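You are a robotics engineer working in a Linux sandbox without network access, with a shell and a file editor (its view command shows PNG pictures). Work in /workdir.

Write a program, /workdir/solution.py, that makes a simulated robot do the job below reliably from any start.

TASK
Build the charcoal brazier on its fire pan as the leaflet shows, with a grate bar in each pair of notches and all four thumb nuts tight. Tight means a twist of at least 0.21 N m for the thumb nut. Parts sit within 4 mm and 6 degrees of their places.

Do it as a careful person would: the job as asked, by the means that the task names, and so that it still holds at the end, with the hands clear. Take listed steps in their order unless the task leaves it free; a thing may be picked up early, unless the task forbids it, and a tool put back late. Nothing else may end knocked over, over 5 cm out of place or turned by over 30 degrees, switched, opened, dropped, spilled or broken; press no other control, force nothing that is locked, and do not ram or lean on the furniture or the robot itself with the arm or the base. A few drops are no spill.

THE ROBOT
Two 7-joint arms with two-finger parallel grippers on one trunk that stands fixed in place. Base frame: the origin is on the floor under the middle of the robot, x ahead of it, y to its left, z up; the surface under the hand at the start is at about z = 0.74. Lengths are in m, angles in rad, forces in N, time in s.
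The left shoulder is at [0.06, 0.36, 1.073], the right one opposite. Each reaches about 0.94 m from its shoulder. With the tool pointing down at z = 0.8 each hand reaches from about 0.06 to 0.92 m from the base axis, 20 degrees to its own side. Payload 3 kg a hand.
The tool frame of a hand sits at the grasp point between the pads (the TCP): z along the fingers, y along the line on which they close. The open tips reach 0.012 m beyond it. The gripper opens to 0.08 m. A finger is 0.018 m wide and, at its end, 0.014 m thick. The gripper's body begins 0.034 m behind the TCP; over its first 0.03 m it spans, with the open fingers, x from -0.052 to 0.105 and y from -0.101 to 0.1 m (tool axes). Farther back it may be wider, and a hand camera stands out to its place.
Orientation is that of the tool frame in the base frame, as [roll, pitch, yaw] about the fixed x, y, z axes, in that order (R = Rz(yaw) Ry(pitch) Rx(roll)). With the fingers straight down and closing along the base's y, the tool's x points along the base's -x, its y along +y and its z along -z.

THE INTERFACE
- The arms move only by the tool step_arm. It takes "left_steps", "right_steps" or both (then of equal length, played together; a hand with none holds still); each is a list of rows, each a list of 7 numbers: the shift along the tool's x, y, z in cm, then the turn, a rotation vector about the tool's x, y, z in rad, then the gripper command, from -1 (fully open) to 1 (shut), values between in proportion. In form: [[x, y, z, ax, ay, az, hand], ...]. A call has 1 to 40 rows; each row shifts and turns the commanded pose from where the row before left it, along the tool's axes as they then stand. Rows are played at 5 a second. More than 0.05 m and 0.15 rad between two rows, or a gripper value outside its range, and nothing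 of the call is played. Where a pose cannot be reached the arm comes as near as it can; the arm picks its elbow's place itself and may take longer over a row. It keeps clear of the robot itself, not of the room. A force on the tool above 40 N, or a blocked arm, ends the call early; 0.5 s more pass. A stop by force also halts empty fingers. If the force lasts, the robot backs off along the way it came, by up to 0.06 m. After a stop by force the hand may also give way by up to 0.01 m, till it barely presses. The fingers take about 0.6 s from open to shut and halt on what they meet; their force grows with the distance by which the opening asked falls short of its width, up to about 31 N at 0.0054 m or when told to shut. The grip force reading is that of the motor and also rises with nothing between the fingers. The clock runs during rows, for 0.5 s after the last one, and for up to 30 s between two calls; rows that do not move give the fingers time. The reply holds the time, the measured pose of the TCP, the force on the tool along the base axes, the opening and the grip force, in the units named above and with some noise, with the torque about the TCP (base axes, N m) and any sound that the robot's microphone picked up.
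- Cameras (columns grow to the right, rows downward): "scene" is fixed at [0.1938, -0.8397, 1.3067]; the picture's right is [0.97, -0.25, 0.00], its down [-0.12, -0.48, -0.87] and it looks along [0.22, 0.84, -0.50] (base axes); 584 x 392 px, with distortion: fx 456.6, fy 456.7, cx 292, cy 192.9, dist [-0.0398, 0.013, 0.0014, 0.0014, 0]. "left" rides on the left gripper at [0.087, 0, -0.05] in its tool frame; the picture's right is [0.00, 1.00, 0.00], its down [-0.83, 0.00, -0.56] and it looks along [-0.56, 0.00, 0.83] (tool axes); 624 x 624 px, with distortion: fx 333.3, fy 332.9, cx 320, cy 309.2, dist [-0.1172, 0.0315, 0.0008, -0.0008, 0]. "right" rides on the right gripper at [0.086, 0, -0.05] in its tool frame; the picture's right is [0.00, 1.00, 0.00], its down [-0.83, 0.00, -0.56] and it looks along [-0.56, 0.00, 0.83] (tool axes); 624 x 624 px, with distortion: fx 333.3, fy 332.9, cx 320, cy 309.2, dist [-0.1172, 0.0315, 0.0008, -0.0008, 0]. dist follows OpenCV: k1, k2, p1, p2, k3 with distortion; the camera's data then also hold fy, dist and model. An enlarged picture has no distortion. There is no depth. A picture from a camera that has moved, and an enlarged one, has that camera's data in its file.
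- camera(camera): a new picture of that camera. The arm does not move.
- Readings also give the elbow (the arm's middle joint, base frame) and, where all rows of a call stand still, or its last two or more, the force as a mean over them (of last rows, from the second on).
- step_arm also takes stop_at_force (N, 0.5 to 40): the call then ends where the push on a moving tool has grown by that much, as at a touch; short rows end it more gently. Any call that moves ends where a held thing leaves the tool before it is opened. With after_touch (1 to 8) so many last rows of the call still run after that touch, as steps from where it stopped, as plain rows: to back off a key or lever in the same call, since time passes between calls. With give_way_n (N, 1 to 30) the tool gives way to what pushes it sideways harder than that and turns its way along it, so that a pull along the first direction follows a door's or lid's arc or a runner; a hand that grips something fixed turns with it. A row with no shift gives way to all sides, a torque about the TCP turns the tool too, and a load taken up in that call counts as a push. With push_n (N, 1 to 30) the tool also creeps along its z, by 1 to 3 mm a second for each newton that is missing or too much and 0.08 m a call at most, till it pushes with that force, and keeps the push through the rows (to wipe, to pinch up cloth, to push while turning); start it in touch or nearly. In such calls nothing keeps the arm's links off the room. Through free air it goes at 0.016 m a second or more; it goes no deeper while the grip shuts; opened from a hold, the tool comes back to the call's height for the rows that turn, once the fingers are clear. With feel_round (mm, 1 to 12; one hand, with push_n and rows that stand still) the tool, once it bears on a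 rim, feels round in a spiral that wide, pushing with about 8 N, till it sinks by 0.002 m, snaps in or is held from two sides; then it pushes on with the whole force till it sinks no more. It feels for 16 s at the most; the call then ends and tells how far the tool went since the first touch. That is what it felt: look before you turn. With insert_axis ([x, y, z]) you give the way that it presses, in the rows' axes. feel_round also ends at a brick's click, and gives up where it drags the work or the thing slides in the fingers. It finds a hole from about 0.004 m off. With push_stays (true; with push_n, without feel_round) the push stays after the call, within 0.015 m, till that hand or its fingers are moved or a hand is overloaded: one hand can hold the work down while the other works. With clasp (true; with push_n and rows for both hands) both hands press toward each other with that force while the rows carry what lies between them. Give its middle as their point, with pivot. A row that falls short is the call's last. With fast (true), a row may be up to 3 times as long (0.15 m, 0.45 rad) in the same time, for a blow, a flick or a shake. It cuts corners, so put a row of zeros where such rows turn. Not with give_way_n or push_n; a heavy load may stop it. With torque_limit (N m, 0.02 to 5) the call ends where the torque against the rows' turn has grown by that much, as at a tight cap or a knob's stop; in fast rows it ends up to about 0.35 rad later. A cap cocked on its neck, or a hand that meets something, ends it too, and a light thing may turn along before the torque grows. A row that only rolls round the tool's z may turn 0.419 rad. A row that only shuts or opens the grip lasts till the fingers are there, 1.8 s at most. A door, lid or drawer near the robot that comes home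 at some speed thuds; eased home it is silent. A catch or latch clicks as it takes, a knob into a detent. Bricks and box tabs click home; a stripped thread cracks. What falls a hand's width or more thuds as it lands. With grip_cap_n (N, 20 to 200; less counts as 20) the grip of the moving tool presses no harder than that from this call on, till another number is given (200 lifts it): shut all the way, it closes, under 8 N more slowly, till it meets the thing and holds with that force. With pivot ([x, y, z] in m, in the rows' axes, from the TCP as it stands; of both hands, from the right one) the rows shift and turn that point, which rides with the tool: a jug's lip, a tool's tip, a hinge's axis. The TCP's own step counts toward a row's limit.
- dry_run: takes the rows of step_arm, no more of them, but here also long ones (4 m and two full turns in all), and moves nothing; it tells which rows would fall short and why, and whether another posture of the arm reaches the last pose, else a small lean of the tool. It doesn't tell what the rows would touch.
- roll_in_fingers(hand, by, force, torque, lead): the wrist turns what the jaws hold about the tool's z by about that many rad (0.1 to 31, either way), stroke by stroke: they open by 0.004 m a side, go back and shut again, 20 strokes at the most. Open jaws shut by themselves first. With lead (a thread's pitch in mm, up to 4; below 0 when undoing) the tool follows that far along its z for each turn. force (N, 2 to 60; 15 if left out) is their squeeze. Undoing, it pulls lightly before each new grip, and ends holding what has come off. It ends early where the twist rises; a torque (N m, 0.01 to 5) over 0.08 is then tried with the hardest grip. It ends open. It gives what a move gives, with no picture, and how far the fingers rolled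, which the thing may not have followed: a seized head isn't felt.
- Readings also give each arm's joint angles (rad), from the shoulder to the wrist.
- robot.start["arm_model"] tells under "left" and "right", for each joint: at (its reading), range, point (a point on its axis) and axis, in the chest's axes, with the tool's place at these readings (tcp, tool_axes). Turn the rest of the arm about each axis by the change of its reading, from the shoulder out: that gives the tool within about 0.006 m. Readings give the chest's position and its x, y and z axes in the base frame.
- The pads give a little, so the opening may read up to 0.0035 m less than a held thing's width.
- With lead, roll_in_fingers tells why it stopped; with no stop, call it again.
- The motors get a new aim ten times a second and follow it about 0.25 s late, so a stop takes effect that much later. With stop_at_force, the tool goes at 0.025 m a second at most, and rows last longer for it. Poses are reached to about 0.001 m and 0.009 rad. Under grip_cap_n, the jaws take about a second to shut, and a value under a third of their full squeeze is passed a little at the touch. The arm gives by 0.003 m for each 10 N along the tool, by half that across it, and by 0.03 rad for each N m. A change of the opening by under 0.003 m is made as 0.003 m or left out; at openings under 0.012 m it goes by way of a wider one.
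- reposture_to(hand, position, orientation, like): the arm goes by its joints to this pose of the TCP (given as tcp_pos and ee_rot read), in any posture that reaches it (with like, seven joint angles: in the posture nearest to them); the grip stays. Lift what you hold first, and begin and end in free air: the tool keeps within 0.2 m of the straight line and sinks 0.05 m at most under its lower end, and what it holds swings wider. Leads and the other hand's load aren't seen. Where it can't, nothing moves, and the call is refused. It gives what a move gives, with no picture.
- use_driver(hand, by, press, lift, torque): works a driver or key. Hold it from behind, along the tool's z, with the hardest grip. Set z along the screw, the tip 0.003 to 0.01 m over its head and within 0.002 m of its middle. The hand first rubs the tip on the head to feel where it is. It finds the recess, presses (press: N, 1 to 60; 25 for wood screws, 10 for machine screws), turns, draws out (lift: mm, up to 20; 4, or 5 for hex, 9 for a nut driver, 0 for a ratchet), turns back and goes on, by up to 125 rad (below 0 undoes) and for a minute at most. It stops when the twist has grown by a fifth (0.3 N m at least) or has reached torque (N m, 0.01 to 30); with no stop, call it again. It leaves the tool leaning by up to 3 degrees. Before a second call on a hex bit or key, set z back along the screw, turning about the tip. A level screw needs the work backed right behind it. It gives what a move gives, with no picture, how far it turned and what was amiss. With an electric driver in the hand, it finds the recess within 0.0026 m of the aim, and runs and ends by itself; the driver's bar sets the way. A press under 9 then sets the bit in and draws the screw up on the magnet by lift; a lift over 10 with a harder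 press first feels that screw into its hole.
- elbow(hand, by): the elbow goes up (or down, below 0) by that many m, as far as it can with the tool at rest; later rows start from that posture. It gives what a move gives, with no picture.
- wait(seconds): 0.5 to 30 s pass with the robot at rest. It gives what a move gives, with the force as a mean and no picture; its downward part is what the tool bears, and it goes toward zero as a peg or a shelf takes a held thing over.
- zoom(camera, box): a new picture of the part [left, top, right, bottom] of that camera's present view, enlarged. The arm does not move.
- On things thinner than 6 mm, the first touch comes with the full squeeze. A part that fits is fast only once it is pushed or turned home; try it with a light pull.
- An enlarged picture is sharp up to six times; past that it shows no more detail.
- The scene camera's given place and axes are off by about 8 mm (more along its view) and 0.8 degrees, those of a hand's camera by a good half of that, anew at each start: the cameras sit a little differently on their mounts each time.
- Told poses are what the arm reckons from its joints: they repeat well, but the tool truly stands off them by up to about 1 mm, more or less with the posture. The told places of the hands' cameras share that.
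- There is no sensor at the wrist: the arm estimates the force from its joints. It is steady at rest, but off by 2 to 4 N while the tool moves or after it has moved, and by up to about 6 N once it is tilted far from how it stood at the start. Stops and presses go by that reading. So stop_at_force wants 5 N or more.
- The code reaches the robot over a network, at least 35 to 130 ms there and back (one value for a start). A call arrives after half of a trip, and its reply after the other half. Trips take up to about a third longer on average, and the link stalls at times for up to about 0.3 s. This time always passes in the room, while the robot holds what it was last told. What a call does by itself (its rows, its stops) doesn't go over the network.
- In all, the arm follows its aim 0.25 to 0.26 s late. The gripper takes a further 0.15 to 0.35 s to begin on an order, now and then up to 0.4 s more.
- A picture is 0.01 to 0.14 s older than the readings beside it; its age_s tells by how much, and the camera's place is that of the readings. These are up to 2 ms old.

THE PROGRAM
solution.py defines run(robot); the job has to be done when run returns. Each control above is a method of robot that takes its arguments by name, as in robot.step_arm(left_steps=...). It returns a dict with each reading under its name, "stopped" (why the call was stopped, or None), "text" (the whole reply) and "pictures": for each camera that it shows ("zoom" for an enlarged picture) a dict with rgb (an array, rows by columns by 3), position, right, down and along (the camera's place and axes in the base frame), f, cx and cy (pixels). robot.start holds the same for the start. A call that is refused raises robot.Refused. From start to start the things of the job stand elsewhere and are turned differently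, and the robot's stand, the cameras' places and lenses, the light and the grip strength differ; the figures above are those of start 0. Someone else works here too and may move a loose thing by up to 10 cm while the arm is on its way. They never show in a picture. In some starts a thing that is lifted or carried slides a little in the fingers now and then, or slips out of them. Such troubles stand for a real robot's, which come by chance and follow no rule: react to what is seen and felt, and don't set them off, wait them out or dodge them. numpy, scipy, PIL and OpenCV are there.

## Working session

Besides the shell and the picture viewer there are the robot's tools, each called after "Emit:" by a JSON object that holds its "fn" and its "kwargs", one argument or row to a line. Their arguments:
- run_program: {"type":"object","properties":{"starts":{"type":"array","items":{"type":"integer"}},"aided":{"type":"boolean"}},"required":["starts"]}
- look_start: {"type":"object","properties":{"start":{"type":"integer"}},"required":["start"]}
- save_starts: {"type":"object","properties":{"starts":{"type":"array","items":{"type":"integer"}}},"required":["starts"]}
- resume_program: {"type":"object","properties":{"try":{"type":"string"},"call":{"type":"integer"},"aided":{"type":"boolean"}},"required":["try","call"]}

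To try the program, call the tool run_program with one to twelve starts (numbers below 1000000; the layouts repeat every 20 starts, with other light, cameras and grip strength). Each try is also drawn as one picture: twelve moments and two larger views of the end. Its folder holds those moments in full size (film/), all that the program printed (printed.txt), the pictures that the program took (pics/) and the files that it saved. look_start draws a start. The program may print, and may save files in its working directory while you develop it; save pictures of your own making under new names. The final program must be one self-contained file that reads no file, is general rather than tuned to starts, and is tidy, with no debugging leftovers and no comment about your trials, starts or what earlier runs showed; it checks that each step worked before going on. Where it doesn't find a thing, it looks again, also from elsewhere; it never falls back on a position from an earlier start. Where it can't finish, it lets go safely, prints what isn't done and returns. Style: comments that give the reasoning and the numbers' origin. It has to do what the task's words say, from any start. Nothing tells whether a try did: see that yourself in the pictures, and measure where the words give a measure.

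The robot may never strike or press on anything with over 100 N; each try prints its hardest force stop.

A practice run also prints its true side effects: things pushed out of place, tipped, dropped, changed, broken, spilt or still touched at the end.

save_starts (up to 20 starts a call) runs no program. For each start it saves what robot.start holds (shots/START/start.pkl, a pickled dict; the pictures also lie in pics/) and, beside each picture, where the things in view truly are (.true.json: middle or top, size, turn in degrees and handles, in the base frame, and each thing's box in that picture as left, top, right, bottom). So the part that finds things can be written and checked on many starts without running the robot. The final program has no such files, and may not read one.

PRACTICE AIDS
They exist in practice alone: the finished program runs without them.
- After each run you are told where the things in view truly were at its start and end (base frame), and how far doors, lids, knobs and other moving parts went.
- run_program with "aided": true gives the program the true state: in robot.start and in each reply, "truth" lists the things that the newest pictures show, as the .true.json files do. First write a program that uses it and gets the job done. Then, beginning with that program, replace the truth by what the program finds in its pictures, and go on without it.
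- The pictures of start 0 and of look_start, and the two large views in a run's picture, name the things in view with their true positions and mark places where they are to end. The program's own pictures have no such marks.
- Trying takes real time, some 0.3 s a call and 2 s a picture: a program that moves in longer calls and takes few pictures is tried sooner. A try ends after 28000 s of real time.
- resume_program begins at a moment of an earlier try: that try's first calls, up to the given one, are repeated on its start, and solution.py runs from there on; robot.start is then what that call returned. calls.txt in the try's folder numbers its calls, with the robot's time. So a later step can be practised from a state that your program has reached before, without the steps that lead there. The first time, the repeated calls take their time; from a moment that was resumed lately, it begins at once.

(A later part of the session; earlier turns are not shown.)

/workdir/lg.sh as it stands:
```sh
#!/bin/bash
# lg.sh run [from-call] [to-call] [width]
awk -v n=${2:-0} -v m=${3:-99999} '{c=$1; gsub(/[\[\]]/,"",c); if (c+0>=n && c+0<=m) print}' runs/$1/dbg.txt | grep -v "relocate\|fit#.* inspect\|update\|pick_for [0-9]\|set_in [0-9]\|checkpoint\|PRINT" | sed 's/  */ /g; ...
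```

Emit:
{"fn": "run_program", "kwargs": {
  "starts": [400,401,402,403,404,405,406,407,408,409,410,411],
  "aided": true
}}

```text
start 400: the program ran to its end; ended at 4999 s after 2670 calls; force stops 0; side effects: brazier nut was dropped, not set down; brazier nut was dropped, not set down; brazier nut was dropped, not set down; picture: runs/044_start400/film.png
truly, at the start (base frame, m): grooved post middle [0.567, 0.14, 0.785], turned 36.0 degrees; grate bar middle [0.229, 0.398, 0.748], turned -96.0 degrees; grooved post middle [0.301, -0.309, 0.785], turned -7.0 degrees; grate bar middle [0.291, 0.395, 0.748], turned -95.0 degrees; grooved post middle [0.252, -0.365, 0.785], turned 140.0 degrees; grate bar middle [0.352, 0.353, 0.748], turned -90.0 degrees; grooved post middle [0.335, -0.214, 0.785], turned -68.0 degrees; grate bar middle [0.394, 0.363, 0.748], turned -89.0 degrees; vented wind plate middle [0.498, -0.237, 0.791], turned -81.0 degrees; notched side plate middle [0.409, -0.25, 0.791], turned -81.0 degrees; top rail middle [0.443, 0.331, 0.744], turned -94.0 degrees; vented wind plate middle [0.543, -0.23, 0.791], turned -81.0 degrees; notched side plate middle [0.454, -0.243, 0.791], turned -81.0 degrees; top rail middle [0.513, 0.37, 0.744], turned -79.0 degrees; thumb nut middle [0.572, 0.034, 0.747], turned 57.0 degrees; thumb nut middle [0.335, -0.141, 0.747], turned 145.0 degrees
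truly, at the end (base frame, m): grooved post middle [0.462, -0.055, 0.809], turned -1.0 degrees; grate bar middle [0.347, 0.059, 0.845], turned 91.0 degrees; grooved post middle [0.272, -0.056, 0.809], turned 90.0 degrees; grate bar middle [0.427, 0.06, 0.845], turned -89.0 degrees; grate bar middle [0.387, 0.06, 0.845], turned -89.0 degrees; vented wind plate middle [0.27, 0.059, 0.807], turned -89.0 degrees; notched side plate middle [0.368, -0.055, 0.807], turned -179.0 degrees; top rail middle [0.366, -0.056, 0.858], turned -180.0 degrees; vented wind plate middle [0.461, 0.062, 0.807], turned -89.0 degrees; thumb nut middle [0.462, -0.055, 0.869], turned 21.0 degrees; thumb nut middle [0.272, -0.056, 0.869], turned -34.0 degrees; slotted plate holder middle [0.477, -0.24, 0.753], turned -81.0 degrees; leaflet middle [0.722, 0.167, 0.873], turned -87.0 degrees; brazier fire pan middle [0.366, 0.06, 0.809], turned -90.0 degrees
END 18 []

start 401: the program ran to its end; ended at 3582 s after 2055 calls; force stops 0; side effects: brazier nut was dropped, not set down; picture: runs/044_start401/film.png
truly, at the start (base frame, m): grooved post middle [0.4, -0.129, 0.785], turned -32.0 degrees; grate bar middle [0.293, 0.426, 0.748], turned -84.0 degrees; grooved post middle [0.393, -0.263, 0.785], turned 95.0 degrees; grate bar middle [0.338, 0.405, 0.748], turned -90.0 degrees; grooved post middle [0.406, -0.359, 0.785], turned -45.0 degrees; grate bar middle [0.387, 0.39, 0.748], turned 93.0 degrees; grooved post middle [0.313, -0.241, 0.785], turned -63.0 degrees; grate bar middle [0.43, 0.422, 0.748], turned -88.0 degrees; vented wind plate middle [0.556, -0.218, 0.791], turned -89.0 degrees; notched side plate middle [0.466, -0.219, 0.791], turned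 -89.0 degrees; top rail middle [0.478, 0.408, 0.744], turned -94.0 degrees; vented wind plate middle [0.601, -0.217, 0.791], turned -89.0 degrees; notched side plate middle [0.511, -0.218, 0.791], turned -89.0 degrees; top rail middle [0.654, 0.467, 0.744], turned 142.0 degrees; thumb nut middle [0.602, 0.273, 0.747], turned -60.0 degrees; thumb nut middle [0.327, -0.345, 0.747], turned -171.0 degrees
truly, at the end (base frame, m): grooved post middle [0.509, 0.225, 0.809], turned 0.0 degrees; grate bar middle [0.355, 0.108, 0.845], turned -90.0 degrees; grooved post middle [0.51, -0.005, 0.809], turned 89.0 degrees; grate bar middle [0.395, 0.109, 0.845], turned -89.0 degrees; grooved post middle [0.32, -0.006, 0.809], turned 1.0 degrees; grate bar middle [0.435, 0.11, 0.845], turned 90.0 degrees; grooved post middle [0.318, 0.224, 0.809], turned 1.0 degrees; grate bar middle [0.475, 0.109, 0.845], turned -89.0 degrees; vented wind plate middle [0.509, 0.109, 0.807], turned -90.0 degrees; notched side plate middle [0.414, 0.225, 0.807], turned 0.0 degrees; top rail middle [0.413, 0.224, 0.858], turned 1.0 degrees; vented wind plate middle [0.319, 0.109, 0.807], turned -90.0 degrees; notched side plate middle [0.415, -0.006, 0.807], turned -179.0 degrees; top rail middle [0.414, -0.005, 0.858], turned -180.0 degrees; thumb nut middle [0.32, -0.006, 0.869], turned -153.0 degrees; thumb nut middle [0.51, -0.005, 0.869], turned -168.0 degrees
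END 18 []

start 402: the program ran to its end; ended at 3277 s after 1961 calls; force stops 0; side effects: brazier nut was dropped, not set down; brazier nut was dropped, not set down; brazier nut was dropped, not set down; brazier nut was dropped, not set down; picture: runs/044_start402/film.png
truly, at the start (base frame, m): grooved post middle [0.337, -0.088, 0.785], turned -106.0 degrees; grate bar middle [0.35, 0.335, 0.748], turned -92.0 degrees; grooved post middle [0.413, -0.272, 0.785], turned 150.0 degrees; grate bar middle [0.388, 0.31, 0.748], turned -90.0 degrees; grooved post middle [0.41, -0.398, 0.785], turned -93.0 degrees; grate bar middle [0.435, 0.292, 0.748], turned -95.0 degrees; grooved post middle [0.412, -0.331, 0.785], turned -23.0 degrees; grate bar middle [0.497, 0.341, 0.748], turned -93.0 degrees; vented wind plate middle [0.587, -0.276, 0.791], turned -80.0 degrees; notched side plate middle [0.499, -0.292, 0.791], turned -80.0 degrees; top rail middle [0.547, 0.311, 0.744], turned -91.0 degrees; vented wind plate middle [0.632, -0.268, 0.791], turned -80.0 degrees; notched side plate middle [0.543, -0.284, 0.791], turned -80.0 degrees; top rail middle [0.617, 0.414, 0.744], turned -86.0 degrees; thumb nut middle [0.787, 0.329, 0.747], turned -12.0 degrees; thumb nut middle [0.531, -0.16, 0.747], turned 148.0 degrees
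truly, at the end (base frame, m): grooved post middle [0.594, 0.124, 0.809], turned 180.0 degrees; grate bar middle [0.44, 0.009, 0.845], turned -90.0 degrees; grooved post middle [0.404, 0.124, 0.809], turned -179.0 degrees; grate bar middle [0.479, 0.009, 0.845], turned -90.0 degrees; grooved post middle [0.405, -0.106, 0.809], turned 0.0 degrees; grate bar middle [0.519, 0.009, 0.845], turned -90.0 degrees; grooved post middle [0.595, -0.105, 0.809], turned 0.0 degrees; grate bar middle [0.559, 0.009, 0.845], turned -90.0 degrees; vented wind plate middle [0.594, 0.01, 0.807], turned -90.0 degrees; notched side plate middle [0.499, 0.125, 0.807], turned 0.0 degrees; top rail middle [0.5, -0.105, 0.858], turned -180.0 degrees; vented wind plate middle [0.404, 0.008, 0.807], turned -90.0 degrees; notched side plate middle [0.499, -0.106, 0.807], turned -179.0 degrees; top rail middle [0.499, 0.124, 0.858], turned 0.0 degrees; thumb nut middle [0.594, 0.125, 0.869], turned -42.0 degrees; thumb nut middle [0.404, -0.106, 0.869], turned 133.0 degrees
END 18 []

start 403: the program ran to its end; ended at 5207 s after 3051 calls; force stops 0; side effects: brazier nut was dropped, not set down; brazier nut was dropped, not set down; brazier nut was dropped, not set down; picture: runs/044_start403/film.png
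truly, at the start (base frame, m): grooved post middle [0.674, -0.197, 0.785], turned -89.0 degrees; grate bar middle [0.277, 0.466, 0.748], turned -90.0 degrees; grooved post middle [0.45, -0.109, 0.785], turned 99.0 degrees; grate bar middle [0.34, 0.411, 0.748], turned -95.0 degrees; grooved post middle [0.384, -0.115, 0.785], turned -60.0 degrees; grate bar middle [0.391, 0.359, 0.748], turned -94.0 degrees; grooved post middle [0.454, -0.452, 0.785], turned -132.0 degrees; grate bar middle [0.441, 0.366, 0.748], turned -85.0 degrees; vented wind plate middle [0.494, -0.262, 0.791], turned -78.0 degrees; notched side plate middle [0.406, -0.282, 0.791], turned -78.0 degrees; top rail middle [0.493, 0.425, 0.744], turned 88.0 degrees; vented wind plate middle [0.538, -0.252, 0.791], turned -78.0 degrees; notched side plate middle [0.45, -0.272, 0.791], turned -78.0 degrees; top rail middle [0.56, 0.385, 0.744], turned -86.0 degrees; thumb nut middle [0.568, 0.238, 0.747], turned 118.0 degrees; thumb nut middle [0.598, 0.026, 0.747], turned -62.0 degrees
truly, at the end (base frame, m): grooved post middle [0.351, 0.209, 0.809], turned -89.0 degrees; grate bar middle [0.387, 0.094, 0.845], turned -90.0 degrees; grooved post middle [0.542, 0.21, 0.809], turned -179.0 degrees; grate bar middle [0.428, 0.094, 0.845], turned -90.0 degrees; grooved post middle [0.353, -0.022, 0.809], turned -91.0 degrees; grate bar middle [0.508, 0.095, 0.845], turned -90.0 degrees; grooved post middle [0.542, -0.021, 0.809], turned -89.0 degrees; grate bar middle [0.467, 0.095, 0.845], turned -90.0 degrees; vented wind plate middle [0.352, 0.093, 0.807], turned -90.0 degrees; notched side plate middle [0.448, -0.021, 0.807], turned -180.0 degrees; top rail middle [0.447, -0.021, 0.858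], turned 0.0 degrees; vented wind plate middle [0.542, 0.094, 0.807], turned -90.0 degrees; notched side plate middle [0.447, 0.21, 0.807], turned 0.0 degrees; top rail middle [0.447, 0.209, 0.858], turned 0.0 degrees; thumb nut middle [0.352, -0.021, 0.869], turned 52.0 degrees; thumb nut middle [0.357, 0.261, 0.754], turned -97.0 degrees
END 17 [14]

start 404: the program ran to its end; ended at 2503 s after 1320 calls; force stops 0; side effects: none; picture: runs/044_start404/film.png
truly, at the start (base frame, m): grooved post middle [0.312, -0.047, 0.785], turned 172.0 degrees; grate bar middle [0.223, 0.329, 0.748], turned -86.0 degrees; grooved post middle [0.261, -0.038, 0.785], turned 156.0 degrees; grate bar middle [0.282, 0.478, 0.748], turned -88.0 degrees; grooved post middle [0.249, 0.04, 0.785], turned 54.0 degrees; grate bar middle [0.335, 0.468, 0.748], turned -88.0 degrees; grooved post middle [0.416, -0.268, 0.785], turned -62.0 degrees; grate bar middle [0.38, 0.438, 0.748], turned -87.0 degrees; vented wind plate middle [0.508, -0.132, 0.791], turned -114.0 degrees; notched side plate middle [0.426, -0.095, 0.791], turned -114.0 degrees; top rail middle [0.435, 0.573, 0.744], turned -88.0 degrees; vented wind plate middle [0.549, -0.151, 0.791], turned -114.0 degrees; notched side plate middle [0.467, -0.114, 0.791], turned -114.0 degrees; top rail middle [0.637, 0.548, 0.744], turned -22.0 degrees; thumb nut middle [0.479, 0.374, 0.747], turned -45.0 degrees; thumb nut middle [0.33, -0.233, 0.747], turned -57.0 degrees
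truly, at the end (base frame, m): grooved post middle [0.495, 0.044, 0.809], turned -178.0 degrees; grate bar middle [0.34, 0.161, 0.845], turned 90.0 degrees; grooved post middle [0.304, 0.046, 0.809], turned -179.0 degrees; grate bar middle [0.38, 0.16, 0.845], turned -90.0 degrees; grooved post middle [0.305, 0.275, 0.809], turned -1.0 degrees; grate bar middle [0.42, 0.16, 0.845], turned -90.0 degrees; grooved post middle [0.495, 0.275, 0.809], turned -1.0 degrees; grate bar middle [0.46, 0.16, 0.845], turned -90.0 degrees; vented wind plate middle [0.494, 0.16, 0.807], turned -90.0 degrees; notched side plate middle [0.4, 0.045, 0.807], turned -1.0 degrees; top rail middle [0.399, 0.045, 0.858], turned 0.0 degrees; vented wind plate middle [0.305, 0.161, 0.807], turned -90.0 degrees; notched side plate middle [0.4, 0.275, 0.807], turned 0.0 degrees; top rail middle [0.4, 0.275, 0.858], turned 0.0 degrees; thumb nut middle [0.495, 0.275, 0.869], turned -21.0 degrees; thumb nut middle [0.305, 0.275, 0.869], turned -33.0 degrees
END 18 []

start 405: the program ran to its end; ended at 3793 s after 2240 calls; force stops 1, the hardest at 82 N; side effects: brazier nut was dropped, not set down; brazier bar was dropped, not set down; brazier nut was dropped, not set down; brazier nut was dropped, not set down; picture: runs/044_start405/film.png
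truly, at the start (base frame, m): grooved post middle [0.349, -0.117, 0.785], turned 87.0 degrees; grate bar middle [0.322, 0.281, 0.748], turned -88.0 degrees; grooved post middle [0.422, -0.331, 0.785], turned -154.0 degrees; grate bar middle [0.38, 0.36, 0.748], turned -93.0 degrees; grooved post middle [0.324, -0.339, 0.785], turned 4.0 degrees; grate bar middle [0.433, 0.35, 0.748], turned 85.0 degrees; grooved post middle [0.484, -0.108, 0.785], turned 142.0 degrees; grate bar middle [0.486, 0.346, 0.748], turned -89.0 degrees; vented wind plate middle [0.605, -0.285, 0.791], turned -114.0 degrees; notched side plate middle [0.523, -0.249, 0.791], turned -114.0 degrees; top rail middle [0.528, 0.364, 0.744], turned -91.0 degrees; vented wind plate middle [0.647, -0.303, 0.791], turned -114.0 degrees; notched side plate middle [0.564, -0.267, 0.791], turned -114.0 degrees; top rail middle [0.59, 0.357, 0.744], turned -87.0 degrees; thumb nut middle [0.721, 0.427, 0.747], turned -19.0 degrees; thumb nut middle [0.331, 0.057, 0.747], turned -144.0 degrees
truly, at the end (base frame, m): grooved post middle [0.595, 0.175, 0.809], turned 91.0 degrees; grate bar middle [0.56, 0.06, 0.845], turned -90.0 degrees; grooved post middle [0.595, -0.055, 0.809], turned -88.0 degrees; grate bar middle [0.519, 0.059, 0.845], turned -90.0 degrees; grooved post middle [0.404, -0.056, 0.809], turned -1.0 degrees; grate bar middle [0.44, 0.059, 0.845], turned -90.0 degrees; grooved post middle [0.404, 0.174, 0.809], turned 87.0 degrees; grate bar middle [0.48, 0.059, 0.845], turned -90.0 degrees; vented wind plate middle [0.594, 0.06, 0.807], turned -90.0 degrees; notched side plate middle [0.499, -0.056, 0.807], turned 180.0 degrees; top rail middle [0.5, 0.174, 0.858], turned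 0.0 degrees; vented wind plate middle [0.405, 0.06, 0.807], turned -90.0 degrees; notched side plate middle [0.5, 0.174, 0.807], turned 0.0 degrees; top rail middle [0.499, -0.056, 0.858], turned 0.0 degrees; thumb nut middle [0.404, 0.175, 0.869], turned -40.0 degrees; thumb nut middle [0.404, -0.055, 0.869], turned 94.0 degrees
END 18 []

start 406: the program ran to its end; ended at 935 s after 618 calls; force stops 0; side effects: none; picture: runs/044_start406/film.png
truly, at the start (base frame, m): grooved post middle [0.26, -0.298, 0.785], turned 150.0 degrees; grate bar middle [0.225, 0.128, 0.748], turned -85.0 degrees; grooved post middle [0.239, -0.388, 0.785], turned -40.0 degrees; grate bar middle [0.284, 0.306, 0.748], turned -92.0 degrees; grooved post middle [0.391, -0.428, 0.785], turned 98.0 degrees; grate bar middle [0.324, 0.29, 0.748], turned -92.0 degrees; grooved post middle [0.549, -0.458, 0.785], turned 18.0 degrees; grate bar middle [0.369, 0.296, 0.748], turned -89.0 degrees; vented wind plate middle [0.477, -0.313, 0.791], turned -98.0 degrees; notched side plate middle [0.388, -0.301, 0.791], turned -98.0 degrees; top rail middle [0.433, 0.245, 0.744], turned -92.0 degrees; vented wind plate middle [0.522, -0.319, 0.791], turned -98.0 degrees; notched side plate middle [0.432, -0.307, 0.791], turned -98.0 degrees; top rail middle [0.537, 0.359, 0.744], turned 60.0 degrees; thumb nut middle [0.531, 0.161, 0.747], turned 156.0 degrees; thumb nut middle [0.33, -0.54, 0.747], turned 109.0 degrees
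truly, at the end (base frame, m): grooved post middle [0.44, -0.412, 0.787], turned 121.0 degrees; grooved post middle [0.495, -0.155, 0.809], turned 90.0 degrees; grate bar middle [0.284, 0.306, 0.748], turned -92.0 degrees; grooved post middle [0.305, 0.075, 0.809], turned 90.0 degrees; grate bar middle [0.324, 0.29, 0.748], turned -92.0 degrees; grooved post middle [0.495, 0.074, 0.809], turned 90.0 degrees; grate bar middle [0.369, 0.296, 0.748], turned -89.0 degrees; vented wind plate middle [0.477, -0.313, 0.791], turned -98.0 degrees; notched side plate middle [0.388, -0.301, 0.791], turned -98.0 degrees; top rail middle [0.433, 0.245, 0.744], turned -92.0 degrees; vented wind plate middle [0.522, -0.319, 0.791], turned -98.0 degrees; notched side plate middle [0.43, -0.307, 0.791], turned -98.0 degrees; top rail middle [0.537, 0.359, 0.744], turned 60.0 degrees; thumb nut middle [0.531, 0.161, 0.747], turned 156.0 degrees; thumb nut middle [0.33, -0.54, 0.747], turned 109.0 degrees; thumb nut middle [0.634, 0.225, 0.747], turned -97.0 degrees
END 3 [3]

start 407: the program ran to its end; ended at 3490 s after 2026 calls; force stops 0; side effects: brazier nut was dropped, not set down; brazier bar was dropped, not set down; brazier nut was dropped, not set down; picture: runs/044_start407/film.png
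truly, at the start (base frame, m): grate bar middle [0.277, 0.419, 0.748], turned -99.0 degrees; grooved post middle [0.397, -0.1, 0.785], turned -41.0 degrees; grate bar middle [0.338, 0.438, 0.748], turned -92.0 degrees; grooved post middle [0.529, -0.351, 0.785], turned -8.0 degrees; grate bar middle [0.377, 0.431, 0.748], turned -92.0 degrees; grooved post middle [0.41, -0.205, 0.785], turned -152.0 degrees; grate bar middle [0.437, 0.388, 0.748], turned -91.0 degrees; vented wind plate middle [0.572, -0.178, 0.791], turned -75.0 degrees; notched side plate middle [0.485, -0.201, 0.791], turned -75.0 degrees; top rail middle [0.488, 0.46, 0.744], turned -84.0 degrees; vented wind plate middle [0.616, -0.167, 0.791], turned -75.0 degrees; notched side plate middle [0.529, -0.19, 0.791], turned -75.0 degrees; top rail middle [0.561, 0.398, 0.744], turned -89.0 degrees; thumb nut middle [0.613, 0.304, 0.747], turned -12.0 degrees; thumb nut middle [0.412, -0.274, 0.747], turned -179.0 degrees; thumb nut middle [0.61, 0.443, 0.747], turned 13.0 degrees
truly, at the end (base frame, m): grooved post middle [0.512, 0.225, 0.809], turned -89.0 degrees; grate bar middle [0.397, 0.11, 0.845], turned 90.0 degrees; grooved post middle [0.511, -0.006, 0.809], turned -91.0 degrees; grate bar middle [0.437, 0.111, 0.845], turned -90.0 degrees; grooved post middle [0.323, 0.225, 0.809], turned -2.0 degrees; grate bar middle [0.477, 0.109, 0.845], turned -90.0 degrees; grooved post middle [0.321, -0.006, 0.809], turned -89.0 degrees; grate bar middle [0.624, 0.186, 0.755], turned -84.0 degrees; vented wind plate middle [0.321, 0.111, 0.807], turned -90.0 degrees; notched side plate middle [0.417, 0.225, 0.807], turned 0.0 degrees; top rail middle [0.416, -0.005, 0.858], turned -180.0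 degrees; vented wind plate middle [0.512, 0.11, 0.807], turned -90.0 degrees; notched side plate middle [0.416, -0.005, 0.807], turned 180.0 degrees; top rail middle [0.416, 0.225, 0.858], turned 0.0 degrees; thumb nut middle [0.61, 0.299, 0.747], turned 0.0 degrees; thumb nut middle [0.322, 0.225, 0.869], turned -133.0 degrees
END 16 [11, 17]

start 408: the program ran to its end; ended at 2825 s after 1633 calls; force stops 1, the hardest at 60 N; side effects: none; picture: runs/044_start408/film.png
truly, at the start (base frame, m): grooved post middle [0.415, -0.207, 0.785], turned 125.0 degrees; grate bar middle [0.339, 0.314, 0.748], turned -89.0 degrees; grooved post middle [0.434, -0.459, 0.785], turned 117.0 degrees; grate bar middle [0.381, 0.329, 0.748], turned -90.0 degrees; grooved post middle [0.461, -0.377, 0.785], turned 169.0 degrees; grate bar middle [0.42, 0.348, 0.748], turned -90.0 degrees; grooved post middle [0.327, -0.305, 0.785], turned 152.0 degrees; grate bar middle [0.476, 0.295, 0.748], turned -93.0 degrees; vented wind plate middle [0.6, -0.297, 0.791], turned -89.0 degrees; notched side plate middle [0.51, -0.298, 0.791], turned -89.0 degrees; top rail middle [0.555, 0.346, 0.744], turned -77.0 degrees; vented wind plate middle [0.645, -0.296, 0.791], turned -89.0 degrees; notched side plate middle [0.555, -0.297, 0.791], turned -89.0 degrees; top rail middle [0.801, 0.316, 0.744], turned -166.0 degrees; thumb nut middle [0.672, 0.18, 0.747], turned 148.0 degrees; thumb nut middle [0.358, -0.17, 0.747], turned -39.0 degrees
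truly, at the end (base frame, m): grooved post middle [0.593, 0.125, 0.809], turned 89.0 degrees; grate bar middle [0.519, 0.01, 0.845], turned -90.0 degrees; grooved post middle [0.593, -0.105, 0.809], turned -179.0 degrees; grate bar middle [0.479, 0.01, 0.845], turned -90.0 degrees; grooved post middle [0.403, -0.105, 0.809], turned -90.0 degrees; grate bar middle [0.559, 0.01, 0.845], turned -90.0 degrees; grooved post middle [0.403, 0.125, 0.809], turned -180.0 degrees; grate bar middle [0.438, 0.01, 0.845], turned -90.0 degrees; vented wind plate middle [0.403, 0.01, 0.807], turned -90.0 degrees; notched side plate middle [0.499, 0.125, 0.807], turned 0.0 degrees; top rail middle [0.499, 0.125, 0.858], turned 0.0 degrees; vented wind plate middle [0.593, 0.011, 0.807], turned -90.0 degrees; notched side plate middle [0.499, -0.105, 0.807], turned 180.0 degrees; top rail middle [0.499, -0.106, 0.858], turned 0.0 degrees; thumb nut middle [0.594, 0.125, 0.869], turned 151.0 degrees; thumb nut middle [0.403, -0.105, 0.869], turned -36.0 degrees
END 18 []

start 409: the program ran to its end; ended at 3199 s after 1800 calls; force stops 1, the hardest at 40 N; side effects: brazier nut was dropped, not set down; brazier bar was dropped, not set down; brazier nut was dropped, not set down; picture: runs/044_start409/film.png
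truly, at the start (base frame, m): grooved post middle [0.447, -0.385, 0.785], turned 76.0 degrees; grate bar middle [0.285, 0.333, 0.748], turned -89.0 degrees; grooved post middle [0.509, -0.446, 0.785], turned 139.0 degrees; grate bar middle [0.331, 0.285, 0.748], turned -94.0 degrees; grooved post middle [0.36, -0.237, 0.785], turned -110.0 degrees; grate bar middle [0.383, 0.331, 0.748], turned -89.0 degrees; grooved post middle [0.375, -0.289, 0.785], turned -157.0 degrees; grate bar middle [0.427, 0.324, 0.748], turned -90.0 degrees; vented wind plate middle [0.584, -0.274, 0.791], turned -88.0 degrees; notched side plate middle [0.494, -0.277, 0.791], turned -88.0 degrees; top rail middle [0.498, 0.337, 0.744], turned -89.0 degrees; vented wind plate middle [0.629, -0.273, 0.791], turned -88.0 degrees; notched side plate middle [0.539, -0.276, 0.791], turned -88.0 degrees; top rail middle [0.557, 0.34, 0.744], turned -88.0 degrees; thumb nut middle [0.666, 0.156, 0.747], turned 89.0 degrees; thumb nut middle [0.337, -0.374, 0.747], turned 153.0 degrees
truly, at the end (base frame, m): grooved post middle [0.543, -0.105, 0.809], turned 90.0 degrees; grate bar middle [0.389, 0.011, 0.845], turned 89.0 degrees; grooved post middle [0.354, 0.126, 0.809], turned 180.0 degrees; grate bar middle [0.509, 0.01, 0.845], turned -90.0 degrees; grooved post middle [0.545, 0.125, 0.809], turned -90.0 degrees; grate bar middle [0.47, 0.01, 0.845], turned -91.0 degrees; grooved post middle [0.353, -0.104, 0.809], turned -91.0 degrees; grate bar middle [0.429, 0.01, 0.845], turned -91.0 degrees; vented wind plate middle [0.544, 0.01, 0.807], turned -90.0 degrees; notched side plate middle [0.451, 0.126, 0.807], turned -1.0 degrees; top rail middle [0.45, 0.125, 0.858], turned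 0.0 degrees; vented wind plate middle [0.354, 0.011, 0.807], turned -91.0 degrees; notched side plate middle [0.448, -0.105, 0.807], turned 180.0 degrees; top rail middle [0.448, -0.105, 0.858], turned 179.0 degrees; thumb nut middle [0.543, -0.106, 0.869], turned -173.0 degrees; thumb nut middle [0.353, -0.104, 0.869], turned 132.0 degrees
END 18 []

start 410: the program ran to its end; ended at 4111 s after 2317 calls; force stops 0; side effects: brazier bar was dropped, not set down; brazier nut was dropped, not set down; brazier bar was dropped, not set down; brazier nut was dropped, not set down; picture: runs/044_start410/film.png
truly, at the start (base frame, m): grooved post middle [0.408, -0.157, 0.785], turned -127.0 degrees; grate bar middle [0.299, 0.414, 0.748], turned -90.0 degrees; grooved post middle [0.399, -0.226, 0.785], turned -175.0 degrees; grate bar middle [0.346, 0.346, 0.748], turned -89.0 degrees; grooved post middle [0.373, -0.379, 0.785], turned -78.0 degrees; grate bar middle [0.388, 0.357, 0.748], turned -90.0 degrees; grooved post middle [0.608, -0.111, 0.785], turned 34.0 degrees; grate bar middle [0.422, 0.39, 0.748], turned -91.0 degrees; vented wind plate middle [0.578, -0.258, 0.791], turned -98.0 degrees; notched side plate middle [0.489, -0.245, 0.791], turned -98.0 degrees; top rail middle [0.476, 0.367, 0.744], turned -88.0 degrees; vented wind plate middle [0.623, -0.264, 0.791], turned -98.0 degrees; notched side plate middle [0.533, -0.252, 0.791], turned -98.0 degrees; top rail middle [0.559, 0.365, 0.744], turned -95.0 degrees; thumb nut middle [0.606, -0.014, 0.747], turned 82.0 degrees; thumb nut middle [0.414, -0.305, 0.747], turned 161.0 degrees
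truly, at the end (base frame, m): grooved post middle [0.509, 0.176, 0.809], turned -91.0 degrees; grate bar middle [0.357, 0.058, 0.845], turned 91.0 degrees; grooved post middle [0.512, -0.054, 0.809], turned -82.0 degrees; grate bar middle [0.397, 0.059, 0.845], turned -89.0 degrees; grooved post middle [0.323, -0.058, 0.809], turned 1.0 degrees; grate bar middle [0.437, 0.059, 0.845], turned -89.0 degrees; grooved post middle [0.319, 0.173, 0.809], turned 1.0 degrees; grate bar middle [0.477, 0.06, 0.845], turned -89.0 degrees; vented wind plate middle [0.321, 0.058, 0.807], turned -89.0 degrees; notched side plate middle [0.418, -0.056, 0.807], turned -179.0 degrees; top rail middle [0.419, -0.056, 0.858], turned -179.0 degrees; vented wind plate middle [0.51, 0.061, 0.807], turned -90.0 degrees; notched side plate middle [0.415, 0.175, 0.807], turned 1.0 degrees; top rail middle [0.415, 0.174, 0.858], turned 1.0 degrees; thumb nut middle [0.323, -0.057, 0.869], turned -140.0 degrees; thumb nut middle [0.509, 0.176, 0.869], turned -39.0 degrees
END 18 []

start 411: the program ran to its end; ended at 6314 s after 3593 calls; force stops 0; side effects: brazier nut was dropped, not set down; brazier bar was dropped, not set down; brazier nut was dropped, not set down; brazier bar was dropped, not set down; picture: runs/044_start411/film.png
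truly, at the start (base frame, m): grooved post middle [0.595, 0.03, 0.785], turned 28.0 degrees; grate bar middle [0.241, 0.198, 0.748], turned 86.0 degrees; grooved post middle [0.48, -0.109, 0.785], turned 20.0 degrees; grate bar middle [0.291, 0.381, 0.748], turned -93.0 degrees; grooved post middle [0.393, -0.387, 0.785], turned -85.0 degrees; grate bar middle [0.34, 0.386, 0.748], turned -90.0 degrees; grooved post middle [0.336, -0.332, 0.785], turned 148.0 degrees; grate bar middle [0.378, 0.356, 0.748], turned -89.0 degrees; vented wind plate middle [0.512, -0.252, 0.791], turned -101.0 degrees; notched side plate middle [0.423, -0.235, 0.791], turned -101.0 degrees; top rail middle [0.427, 0.358, 0.744], turned -92.0 degrees; vented wind plate middle [0.556, -0.26, 0.791], turned -101.0 degrees; notched side plate middle [0.468, -0.243, 0.791], turned -101.0 degrees; top rail middle [0.502, 0.359, 0.744], turned -76.0 degrees; thumb nut middle [0.602, 0.25, 0.747], turned -171.0 degrees; thumb nut middle [0.335, -0.145, 0.747], turned -28.0 degrees
truly, at the end (base frame, m): grooved post middle [0.494, 0.175, 0.809], turned -1.0 degrees; grate bar middle [0.459, 0.059, 0.845], turned 90.0 degrees; grooved post middle [0.305, 0.176, 0.809], turned 1.0 degrees; grate bar middle [0.557, 0.31, 0.758], turned 129.0 degrees; grooved post middle [0.493, -0.056, 0.809], turned 0.0 degrees; grate bar middle [0.419, 0.061, 0.845], turned -90.0 degrees; grooved post middle [0.304, -0.054, 0.809], turned 177.0 degrees; grate bar middle [0.562, 0.219, 0.748], turned -90.0 degrees; vented wind plate middle [0.305, 0.06, 0.807], turned -90.0 degrees; notched side plate middle [0.398, -0.055, 0.807], turned 180.0 degrees; top rail middle [0.398, -0.055, 0.858], turned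 180.0 degrees; vented wind plate middle [0.494, 0.059, 0.807], turned -90.0 degrees; notched side plate middle [0.4, 0.175, 0.807], turned -1.0 degrees; top rail middle [0.399, 0.175, 0.858], turned 180.0 degrees; thumb nut middle [0.495, 0.175, 0.869], turned 140.0 degrees; thumb nut middle [0.551, 0.352, 0.755], turned 27.0 degrees
END 15 [10, 11, 16]
```

```bash
cd /workdir; for s in 400 401 402 403 404 405 406 407 408 409 410 411; do echo "== $s"; grep -h "PRINT\|INJECT\|FAILED\|topple\|slide_brazier\|slid force\| drag \|ODD" runs/044_start$s/dbg.txt | sed 's/  */ /g' | cut -c1-110 | head -40; done
```

```text
== 400
[164] PRINT the thumb nut slipped out of the fingers
[566] PRINT the vented wind plate slipped out of the fingers
[990] PRINT the grate bar slipped out of the fingers
[1158] PRINT the left arm could not reach where it was sent
[1208] dry drag right: row 6, 7, 8, 9, 10, 11, 12 (row 6: the arm is stretched; short by 0.076 m and 0.279 rad
[1209] dry drag right: row 7, 8, 9, 10, 11, 17, 18, 19 (row 7: the arm is stretched; short by 0.08 m and 0.244
[1210] dry drag right: row 8, 9, 10 (row 8: the arm is stretched; short by 0.037 m and 0.0 rad; no clear postu
[1211] dry drag right: row 15, 16, 17 (row 15: the arm is stretched; short by 0.046 m and 0.07 rad; no clear p
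[1247] drag True [228.2 397.9 748. 84.3 0. 0. ] 37s
[1474] INJECT drop thumb nut [ 52.3 195.5 195.3 112.8]
[1476] PRINT the thumb nut was let go
[1606] PRINT the thumb nut slipped out of the fingers
[1673] INJECT drop thumb nut [ -32.2 -243.3 172.3 -119.9]
[1675] PRINT the thumb nut was let go
[1742] INJECT drop thumb nut [ 53.6 196.8 102.3 -90.2]
[1744] PRINT the thumb nut was let go
[1872] INJECT drop thumb nut [166.7 71.6 172.5 -22.1]
[1874] PRINT the thumb nut was let go
[1942] INJECT drop thumb nut [ 73.8 -203.5 189.7 -82.3]
[1944] PRINT the thumb nut was let go
[2055] drag False [565.2 131.6 747. 0. 0. 0. ] 1s
[2072] slid force [16.6 2. 1.9] 0.0022
[2116] slide_brazier True thumb nut [201.2 70.3 7. -0.4] 11s
[2133] PRINT the thumb nut slipped out of the fingers
[2200] INJECT drop thumb nut [182.1 199.1 171.5 -24.5]
[2202] PRINT the thumb nut was let go
[2269] INJECT drop thumb nut [ -60.3 -194.6 194. -112.2]
[2271] PRINT the thumb nut was let go
[2346] INJECT drop thumb nut [ -61.8 -194.7 133.6 89.4]
[2348] PRINT the thumb nut was let go
[2416] INJECT drop thumb nut [ -61.7 -196.2 71.9 89.4]
[2418] PRINT the thumb nut was let go
[2486] INJECT drop thumb nut [ -62.2 -196.9 165.2 89.5]
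[2488] PRINT the thumb nut was let go
[2556] INJECT drop thumb nut [ -78.5 -196.5 180.2 89.5]
[2558] PRINT the thumb nut was let go
[2670] PRINT END 18 []
== 401
[878] PRINT the grate bar slipped out of the fingers
[944] PRINT the left arm could not reach where it was sent
[1214] PRINT the top rail slipped out of the fingers
[1221] ODD top rail [0.449, -0.002, 0.871] -178.0 7
[1312] PRINT the top rail does not sit in its place
[1606] INJECT drop thumb nut [141.3 141. 173.4 -27.3]
[1608] PRINT the thumb nut was let go
[1715] drag False [589.2 251.4 747. 0. 0. 0. ] 1s
[1729] slid force [15.6 -0.9 0.3] 0.0021
[1773] slide_brazier True thumb nut [176.2 140.5 7. -0.4] 12s
[1794] INJECT drop thumb nut [ 176.3 139.9 164.5 -158. ]
[1796] PRINT the thumb nut was let go
[1864] INJECT drop thumb nut [ 162.1 -196.4 192.2 -90. ]
[1866] PRINT the thumb nut was let go
[1941] INJECT drop thumb nut [ 160.2 -198.1 166.8 112.1]
[1943] PRINT the thumb nut was let go
[2055] PRINT END 18 []
== 402
[990] INJECT drop thumb nut [-152. -200.2 168.8 -151. ]
[992] PRINT the thumb nut was let go
[1060] INJECT drop thumb nut [ 110. 239.2 133.7 -112.5]
[1062] PRINT the thumb nut was let go
[1206] INJECT drop thumb nut [-159. 77.2 184.5 -74.2]
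[1208] PRINT the thumb nut was let go
[1275] INJECT drop thumb nut [224.9 277.6 176.1 -52.8]
[1277] PRINT the thumb nut was let go
[1394] PRINT the right arm was stopped: stopped in row 18 (right hand): the force on the tool changed by as mu
[1488] INJECT drop thumb nut [ 126.7 224.4 176.2 -105.3]
[1490] PRINT the thumb nut was let go
[1638] PRINT the thumb nut is no longer where it was
[1705] INJECT drop thumb nut [ 21.5 -282.7 182.2 90. ]
[1707] PRINT the thumb nut was let go
[1775] INJECT drop thumb nut [ -15.9 -254.1 177.1 29.8]
[1777] PRINT the thumb nut was let go
[1845] INJECT drop thumb nut [ -94.2 -194.2 194.9 90.1]
[1847] PRINT the thumb nut was let go
[1961] PRINT END 18 []
== 403
[938] PRINT the top rail is no longer where it was
[1087] PRINT the top rail slipped out of the fingers
[1206] INJECT drop thumb nut [159.4 0.3 196. -67.2]
[1208] PRINT the thumb nut was let go
[1275] INJECT drop thumb nut [ 46.5 235.8 178.5 -67.2]
[1277] PRINT the thumb nut was let go
[1344] INJECT drop thumb nut [-21.6 259.3 170.7 -14.7]
[1346] PRINT the thumb nut was let go
[1413] INJECT drop thumb nut [ -21. 258.8 101.5 -112.7]
[1415] PRINT the thumb nut was let go
[1482] INJECT drop thumb nut [-70.8 217. 183. -82.3]
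[1484] PRINT the thumb nut was let go
[1551] INJECT drop thumb nut [-70.7 216.9 101.5 -90. ]
[1553] PRINT the thumb nut was let go
[1620] INJECT drop thumb nut [156.4 217. 168. -7.5]
[1622] PRINT the thumb nut was let go
[1689] INJECT drop thumb nut [-33. 200.4 185.1 -45.2]
[1691] PRINT the thumb nut was let go
[1766] PRINT the thumb nut lay upside down
[1838] PRINT the right hand met something on its way down
[1907] INJECT drop thumb nut [-77.2 199.8 183.9 -74.8]
[1909] PRINT the thumb nut was let go
[1984] PRINT the thumb nut lay upside down
[1984] FAILED 14
[1998] PRINT the upturned nut is no longer where it was
[2044] topple False [ 539.3 -108.8 753.5 -90.9 0. 0. ] 5s
[2080] drag True [607. 89.7 747. 0. 0. 0. ] 48s
[2102] INJECT drop thumb nut [ 162.3 116.4 181.9 -112.5]
[2104] PRINT the thumb nut was let go
[2211] topple False [ 538.8 -109.9 753.5 74.9 0. 0. ] 5s
[2247] drag True [585.8 90.8 747. 0. 0. 0. ] 56s
[2264] PRINT the thumb nut slipped out of the fingers
[2382] topple TROUBLE the thumb nut slipped out of the fingers
[2382] PRINT the thumb nut slipped out of the fingers
[2428] topple False [ 538.8 -109.8 753.5 75.7 0. 0. ] 5s
[2445] slid force [ -4.3 -15.7 1.8] 0.0255
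[2489] slide_brazier True nut on its rim [ 89.8 -203.9 13.5 75.5] 48s
[2526] topple True [ 539.2 -108.9 753.5 74.9 0. 0. ] 39s
[2580] PRINT the thumb nut lay upside down
[2658] INJECT drop thumb nut [ 100.3 -207.4 103.4 89.5]
== 404
[729] dry drag right: row 6, 7, 8, 9, 10, 11, 12 (row 6: the arm is stretched; short by 0.021 m and 0.087 rad;
[730] dry drag right: row 7, 8, 9, 10, 18, 19, 20 (row 7: the arm is stretched; short by 0.023 m and 0.087 rad
[731] dry drag right: row 4, 5, 6, 7, 8, 9, 10, 11, 12 (row 4: the arm is stretched; short by 0.024 m and 0.05
[732] dry drag right: row 6, 7, 8, 9, 10, 16, 17, 18, 19 (row 6: the arm is stretched; short by 0.025 m and 0.
[770] drag True [222.8 328.1 748. 94.5 0. 0. ] 83s
[1204] INJECT drop thumb nut [ -93.7 -202.6 189.2 -97.5]
[1206] PRINT the thumb nut was let go
[1320] PRINT END 18 []
== 405
[629] PRINT the grate bar slipped out of the fingers
[744] PRINT the grate bar is no longer where it was
[809] INJECT drop grate bar [160.2 191.5 185.4 -90.1]
[811] PRINT the grate bar was let go
[990] drag True [674.2 217.8 748. 91.3 0. 0. ] 41s
[1160] PRINT the top rail slipped out of the fingers
[1279] PRINT the thumb nut slipped out of the fingers
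[1408] INJECT drop thumb nut [ -11.5 -232.2 174.6 -112.9]
[1410] PRINT the thumb nut was let go
[1477] INJECT drop thumb nut [219.7 274.5 170.7 -49.4]
[1479] PRINT the thumb nut was let go
[1607] INJECT drop thumb nut [ 94.6 -194.9 194.3 67.4]
[1609] PRINT the thumb nut was let go
[1676] PRINT the thumb nut slipped out of the fingers
[1751] PRINT the thumb nut lay upside down
[1828] INJECT drop thumb nut [ 94.1 -195.7 194.4 67.6]
[1830] PRINT the thumb nut was let go
[1956] INJECT drop thumb nut [ -99.7 -178.9 191.9 82.5]
[1958] PRINT the thumb nut was let go
[2045] PRINT the thumb nut slipped out of the fingers
[2121] PRINT the thumb nut lay upside down
[2124] PRINT the thumb nut slipped out of the fingers
[2240] PRINT END 18 []
== 406
[260] PRINT the post slipped out of the fingers
[325] PRINT the post slipped out of the fingers
[332] ODD grooved post [0.44, -0.412, 0.787] 121.0 20
[412] PRINT the post slipped out of the fingers
[479] PRINT the post slipped out of the fingers
[567] PRINT no post was found that can be taken
[613] PRINT no post was found that can be taken
[613] FAILED 3
[618] PRINT END 3 [3]
== 407
[746] PRINT the grate bar slipped out of the fingers
[812] PRINT the grate bar slipped out of the fingers
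[878] INJECT drop grate bar [170.2 109.1 165. -84.2]
[880] PRINT the grate bar was let go
[1048] PRINT the grate bar slipped out of the fingers
[1169] drag TROUBLE the left hand met something on its way down
[1169] PRINT the left hand met something on its way down
[1215] drag False [623.4 187.4 748. 95.5 0. 0. ] 4s
[1229] slid force [13.2 0.4 1.6] 0.0022
[1273] slide_brazier True grate bar [206.5 76. 8. 95.4] 68s
[1279] drag TROUBLE the left hand met something on its way down
[1279] PRINT the left hand met something on its way down
[1325] drag False [452.5 128.1 771. 89.6 0. 0. ] 2s
[1325] slide_brazier False grate bar [36. 16.9 31. 89.6] 0s
[1325] PRINT no grate bar was found that can be taken
[1370] drag False [451.3 119.5 771. 89.2 0. 0. ] 2s
[1370] slide_brazier False grate bar [34.8 8.1 31. 89.2] 0s
[1370] PRINT no grate bar was found that can be taken
[1370] FAILED 11
[1464] PRINT the top rail is no longer where it was
[1741] INJECT drop thumb nut [219. 336.5 133.7 0.4]
[1743] PRINT the thumb nut was let go
[1810] INJECT drop thumb nut [ -94.8 -431.1 164.8 -112.5]
[1812] PRINT the thumb nut was let go
[1976] drag False [796.3 1. 869. 0. 0. 0. ] 0s
[1976] slide_brazier False upturned nut [ 379.9 -110. 129. 0.1] 0s
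[1976] PRINT no thumb nut was found that can be taken
[2021] topple False [603.2 294.4 753.5 39.1 0. 0. ] 4s
[2021] slide_brazier False nut on its rim [186.6 184. 13.5 39.3] 0s
[2021] PRINT no thumb nut was found that can be taken
[2021] FAILED 17
[2026] PRINT END 16 [11, 17]
== 408
[639] PRINT the grate bar is no longer where it was
[855] PRINT the grate bar slipped out of the fingers
[1258] INJECT drop thumb nut [ 96.1 -194. 192.8 67.3]
[1260] PRINT the thumb nut was let go
[1327] INJECT drop thumb nut [ 96.1 -193.5 134.1 89.8]
[1329] PRINT the thumb nut was let go
[1396] PRINT the thumb nut slipped out of the fingers
[1463] PRINT the thumb nut slipped out of the fingers
[1633] PRINT END 18 []
== 409
[812] INJECT drop grate bar [161.9 36.1 186.8 -90. ]
[814] PRINT the grate bar was let go
[895] drag True [616.5 10.3 748. 89. 0. 0. ] 54s
[931] drag True [617.4 12.8 748. 88.9 0. 0. ] 53s
[969] PRINT the grate bar is no longer where it was
[1225] INJECT drop thumb nut [ 188.1 -394.3 170.2 53.1]
[1227] PRINT the thumb nut was let go
[1356] INJECT drop thumb nut [ 95.4 196.3 192.2 -67.5]
[1358] PRINT the thumb nut was let go
[1426] INJECT drop thumb nut [ 95.1 196.7 193.7 -67.8]
[1428] PRINT the thumb nut was let go
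[1496] INJECT drop thumb nut [ 95.6 196.1 71.1 -90. ]
[1498] PRINT the thumb nut was let go
[1566] INJECT drop thumb nut [ 96.1 196.7 70.7 -90.2]
[1568] PRINT the thumb nut was let go
[1800] PRINT END 18 []
== 410
[146] PRINT the thumb nut is no longer where it was
[210] PRINT the thumb nut slipped out of the fingers
[217] ODD thumb nut [0.577, 0.058, 0.75] -27.0 33
[595] PRINT the notched side plate slipped out of the fingers
[831] INJECT drop grate bar [159.9 4.4 186.1 89.5]
[833] PRINT the grate bar was let go
[899] INJECT drop grate bar [161.6 122.2 186.5 89.8]
[901] PRINT the grate bar was let go
[1085] drag True [614.1 101. 748. 90.7 0. 0. ] 77s
[1370] INJECT drop thumb nut [-130.5 194.5 188.6 112.4]
[1372] PRINT the thumb nut was let go
[1440] INJECT drop thumb nut [-161.7 117. 193.8 112.8]
[1442] PRINT the thumb nut was let go
[1509] INJECT drop thumb nut [-107.1 194. 185.6 104.9]
[1511] PRINT the thumb nut was let go
[1581] INJECT drop thumb nut [-95.3 194.9 192.6 -67.7]
[1583] PRINT the thumb nut was let go
[1650] INJECT drop thumb nut [-94.8 195.4 71.5 -90.3]
[1652] PRINT the thumb nut was let go
[1719] INJECT drop thumb nut [-95.7 195.1 192.9 -67.8]
[1721] PRINT the thumb nut was let go
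[1788] INJECT drop thumb nut [-95.5 194.7 164.1 -90.1]
[1790] PRINT the thumb nut was let go
[1857] INJECT drop thumb nut [-94.6 195.9 191.9 -67.6]
[1859] PRINT the thumb nut was let go
[2052] topple False [ 578.5 58.4 753.5 -126.1 0. 0. ] 6s
[2052] drag False [586.7 84.8 747. 0. 0. 0. ] 1s
[2069] slid force [16.1 -0.1 0.4] 0.002
[2113] slide_brazier True thumb nut [170.4 21. 7. -1.1] 45s
[2148] topple True [ 578. 59.9 753.5 -124.4 0. 0. ] 14s
[2250] drag True [561.7 37.7 747. 0. 0. 0. ] 9s
[2317] PRINT END 18 []
== 411
[675] INJECT drop grate bar [160.8 192.1 187.1 -90. ]
[677] PRINT the grate bar was let go
[736] PRINT the left arm could not reach where it was sent
[874] INJECT drop grate bar [138.4 289.8 167.8 -61.2]
[876] PRINT the grate bar was let go
[883] ODD grate bar [0.519, 0.284, 0.755] 120.0 81
[939] PRINT the left hand met something on its way down
[994] PRINT the left hand met something on its way down
[1040] PRINT no grate bar was found that can be taken
[1085] PRINT no grate bar was found that can be taken
[1085] FAILED 10
[1086] PRINT no grate bar was found that can be taken
[1147] PRINT the left hand met something on its way down
[1209] PRINT the left hand met something on its way down
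[1255] PRINT no grate bar was found that can be taken
[1255] FAILED 11
[1357] PRINT the left hand met something on its way down
[1502] PRINT the left hand met something on its way down
[1563] PRINT the left hand met something on its way down
[1569] ODD grate bar [0.522, 0.286, 0.756] 119.0 81
[1624] PRINT the left hand met something on its way down
[1630] ODD grate bar [0.526, 0.287, 0.756] 121.0 82
[1679] PRINT the left hand met something on its way down
[1734] PRINT the left hand met something on its way down
[1789] PRINT the left hand met something on its way down
[1844] PRINT the left hand met something on its way down
[1976] PRINT the thumb nut is no longer where it was
[2042] INJECT drop thumb nut [ 52.4 194.8 193.3 112.6]
[2044] PRINT the thumb nut was let go
[2127] PRINT the thumb nut is no longer where it was
[2197] PRINT the thumb nut slipped out of the fingers
[2395] PRINT the upturned nut is no longer where it was
[2476] topple True [ 513. 260.5 753.5 -172.1 0. 0. ] 85s
[2495] PRINT the left hand met something on its way down
[2558] PRINT the left hand met something on its way down
[2621] PRINT the left hand met something on its way down
[2687] PRINT the right hand met something on its way down
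[2750] PRINT the right hand met something on its way down
[2814] PRINT the right hand met something on its way down
[2876] PRINT the thumb nut is no longer where it was
```

```bash
cd /workdir && ./lg.sh 044_start410 1085 1372 150 | grep -v "unwind\|detours\| dry " | head -90
```

```text
[1085] stroke 0.04133333333333333 [613.3 100.1 765. -179.3 0. 0. ] [640.8 295.5 765. -179.3 0. 0. ]
[1085] drag True [614.1 101. 748. 90.7 0. 0. ]
[1095] measure_pan [450.3 61.3 0. ] [0.71, 0.68, 0.76, 0.64] #256
[1104] take left grate bar [642.8 295.4 -87.5] w 0.0096 g 44.5 F [0.1 1.7 -2.6]
[1107] true in hand [35.9 -0.3 -6.9] tilt 0
[1109] fit#259 held 0.72 [35.1 -5.8] -> [34.9 0.2 -8.5 -0.1 1. -0. ]
[1109] fit#260 held 0.73 [35.1 -5.8] -> [34.9 0.1 -8.6 -0.1 1. -0. ]
[1124] probe 0 4.7 [0.4 1.2 1. ]
[1125] lower 0.7 [] [-0.2 -0.1 0.7 0.1 -0.1 -0. ] [0.2 1. -0.2]
[1125] set_in [96, 96, 96, 96, 96, 96, 96, 96, 96, 96, 96, 96]
[1135] inspect [-0.3 0.1 0. 0.1 0. 0. ]
[1154] take left grate bar [585.4 224.5 86.1] w 0.0096 g 43.6 F [-0.4 1.7 -3.3]
[1159] lower 0.0 [] [-0.2 0.5 -0. 0.1 0.1 0.2] [-0.1 1.6 3. ]
[1161] set_down [640. 363. 748. -90. 0. 0.]
[1161] shunt True grate bar [585.4 224.5 748. 86.1 0. 0. ]
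[1169] measure_pan [450.3 61.3 0. ] [0.72, 0.7, 0.75, 0.64] #268
[1178] take left grate bar [641.3 365.9 -89.9] w 0.0096 g 44.2 F [-0.7 1. -1.6]
[1181] true in hand [36. -0.4 -6. ] tilt 90
[1183] fit#271 held 0.83 [34.8 -5.7] -> [35.1 0.3 -8.1 -0. 0.7 -0. ]
[1183] fit#272 held 0.79 [34.8 -5.7] -> [34.9 -0.2 -9.6 -0.3 1.6 -0. ]
[1198] probe 0 5.5 [-0.1 0.9 -0.2]
[1199] lower 0.5 [] [0.2 -0. 0.5 0.2 -0.1 -0.1] [0.6 1.7 -0.1]
[1199] set_in [96, 96, 96, 96, 96, 96, 96, 96, 96, 96, 96, 96]
[1209] inspect [-0. -0.1 0.1 0.1 0. 0. ]
[1218] inspect [0.1 -0.1 -0. -1.6 0. 0. ]
[1226] inspect [0.1 0.5 -0. 0.4 0. 0. ]
[1234] inspect [-0.3 0.6 -0. 1.4 0. 0. ]
[1242] inspect [-0.4 -0.2 -0. 0. 0. 0. ]
[1250] measure_pan [450.6 61. 0. ] [0.65, 0.66, 0.71, 0.65] #286
[1259] take left top rail [475.4 368.5 -87.6] w 0.0256 g 44.2 F [-0.2 -0.3 -3.2]
[1262] true in hand [16. -0.3 -10.8] tilt 0
[1264] fit#289 held 0.65 [14.7 -9.9] -> [15.4 -1.2 -10.4 0. 0.1 -0. ]
[1264] fit#290 held 0.60 [14.7 -9.9] -> [15.5 -1.2 -10.6 0. -0. -0. ]
[1282] probe 0 10.4 [-0.5 0.7 -1.1]
[1283] lower -0.0 [] [0. -0. -0. 0. -0.2 0.2] [-0.7 1.1 -0.9]
[1283] set_in [256, 256, 256, 256, 256, 256, 256, 256, 256, 256, 256, 256]
[1293] inspect [-0.5 -0.5 0. 0. -0.1 -0. ]
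[1302] measure_pan [450.3 61.1 0.1] [0.73, 0.68, 0.58, 0.61] #296
[1311] take left top rail [559.1 366. -95.2] w 0.0256 g 43.7 F [0.3 0.8 -3.5]
[1314] true in hand [15.4 -0.4 -11.3] tilt 1
[1316] fit#299 held 0.75 [14.1 -10.4] -> [15.6 1. -11.3 -0.1 0.3 -0. ]
[1316] fit#300 held 0.76 [14.1 -10.4] -> [15.6 1. -11.3 -0.1 0.3 -0. ]
[1334] probe 0 11.1 [-0.3 2. -0.4]
[1335] lower -0.1 [] [0.4 0. -0.1 0.1 0. -0.2] [-0.5 0.5 -0.5]
[1335] set_in [256, 256, 256, 256, 256, 256, 256, 256, 256, 256, 256, 256]
[1345] inspect [0.5 -0.3 0. 0.2 0. 0. ]
[1356] measure_pan [450.4 60.8 0.1] [0.72, 0.68, 0.59] #305
[1367] take right thumb nut [425.4 -433. 45. ] w 0.0276 g 44.5 F [-2.3 0.3 -5. ]
[1370] INJECT drop thumb nut [-130.5 194.5 188.6 112.4]
[1371] step_arm right p [0.32 0.2552 0.9275] F [-1.0, -0.4, -3.8] w 0.0416 | heard: thud
[1372] set_in TROUBLE the thumb nut was let go
```

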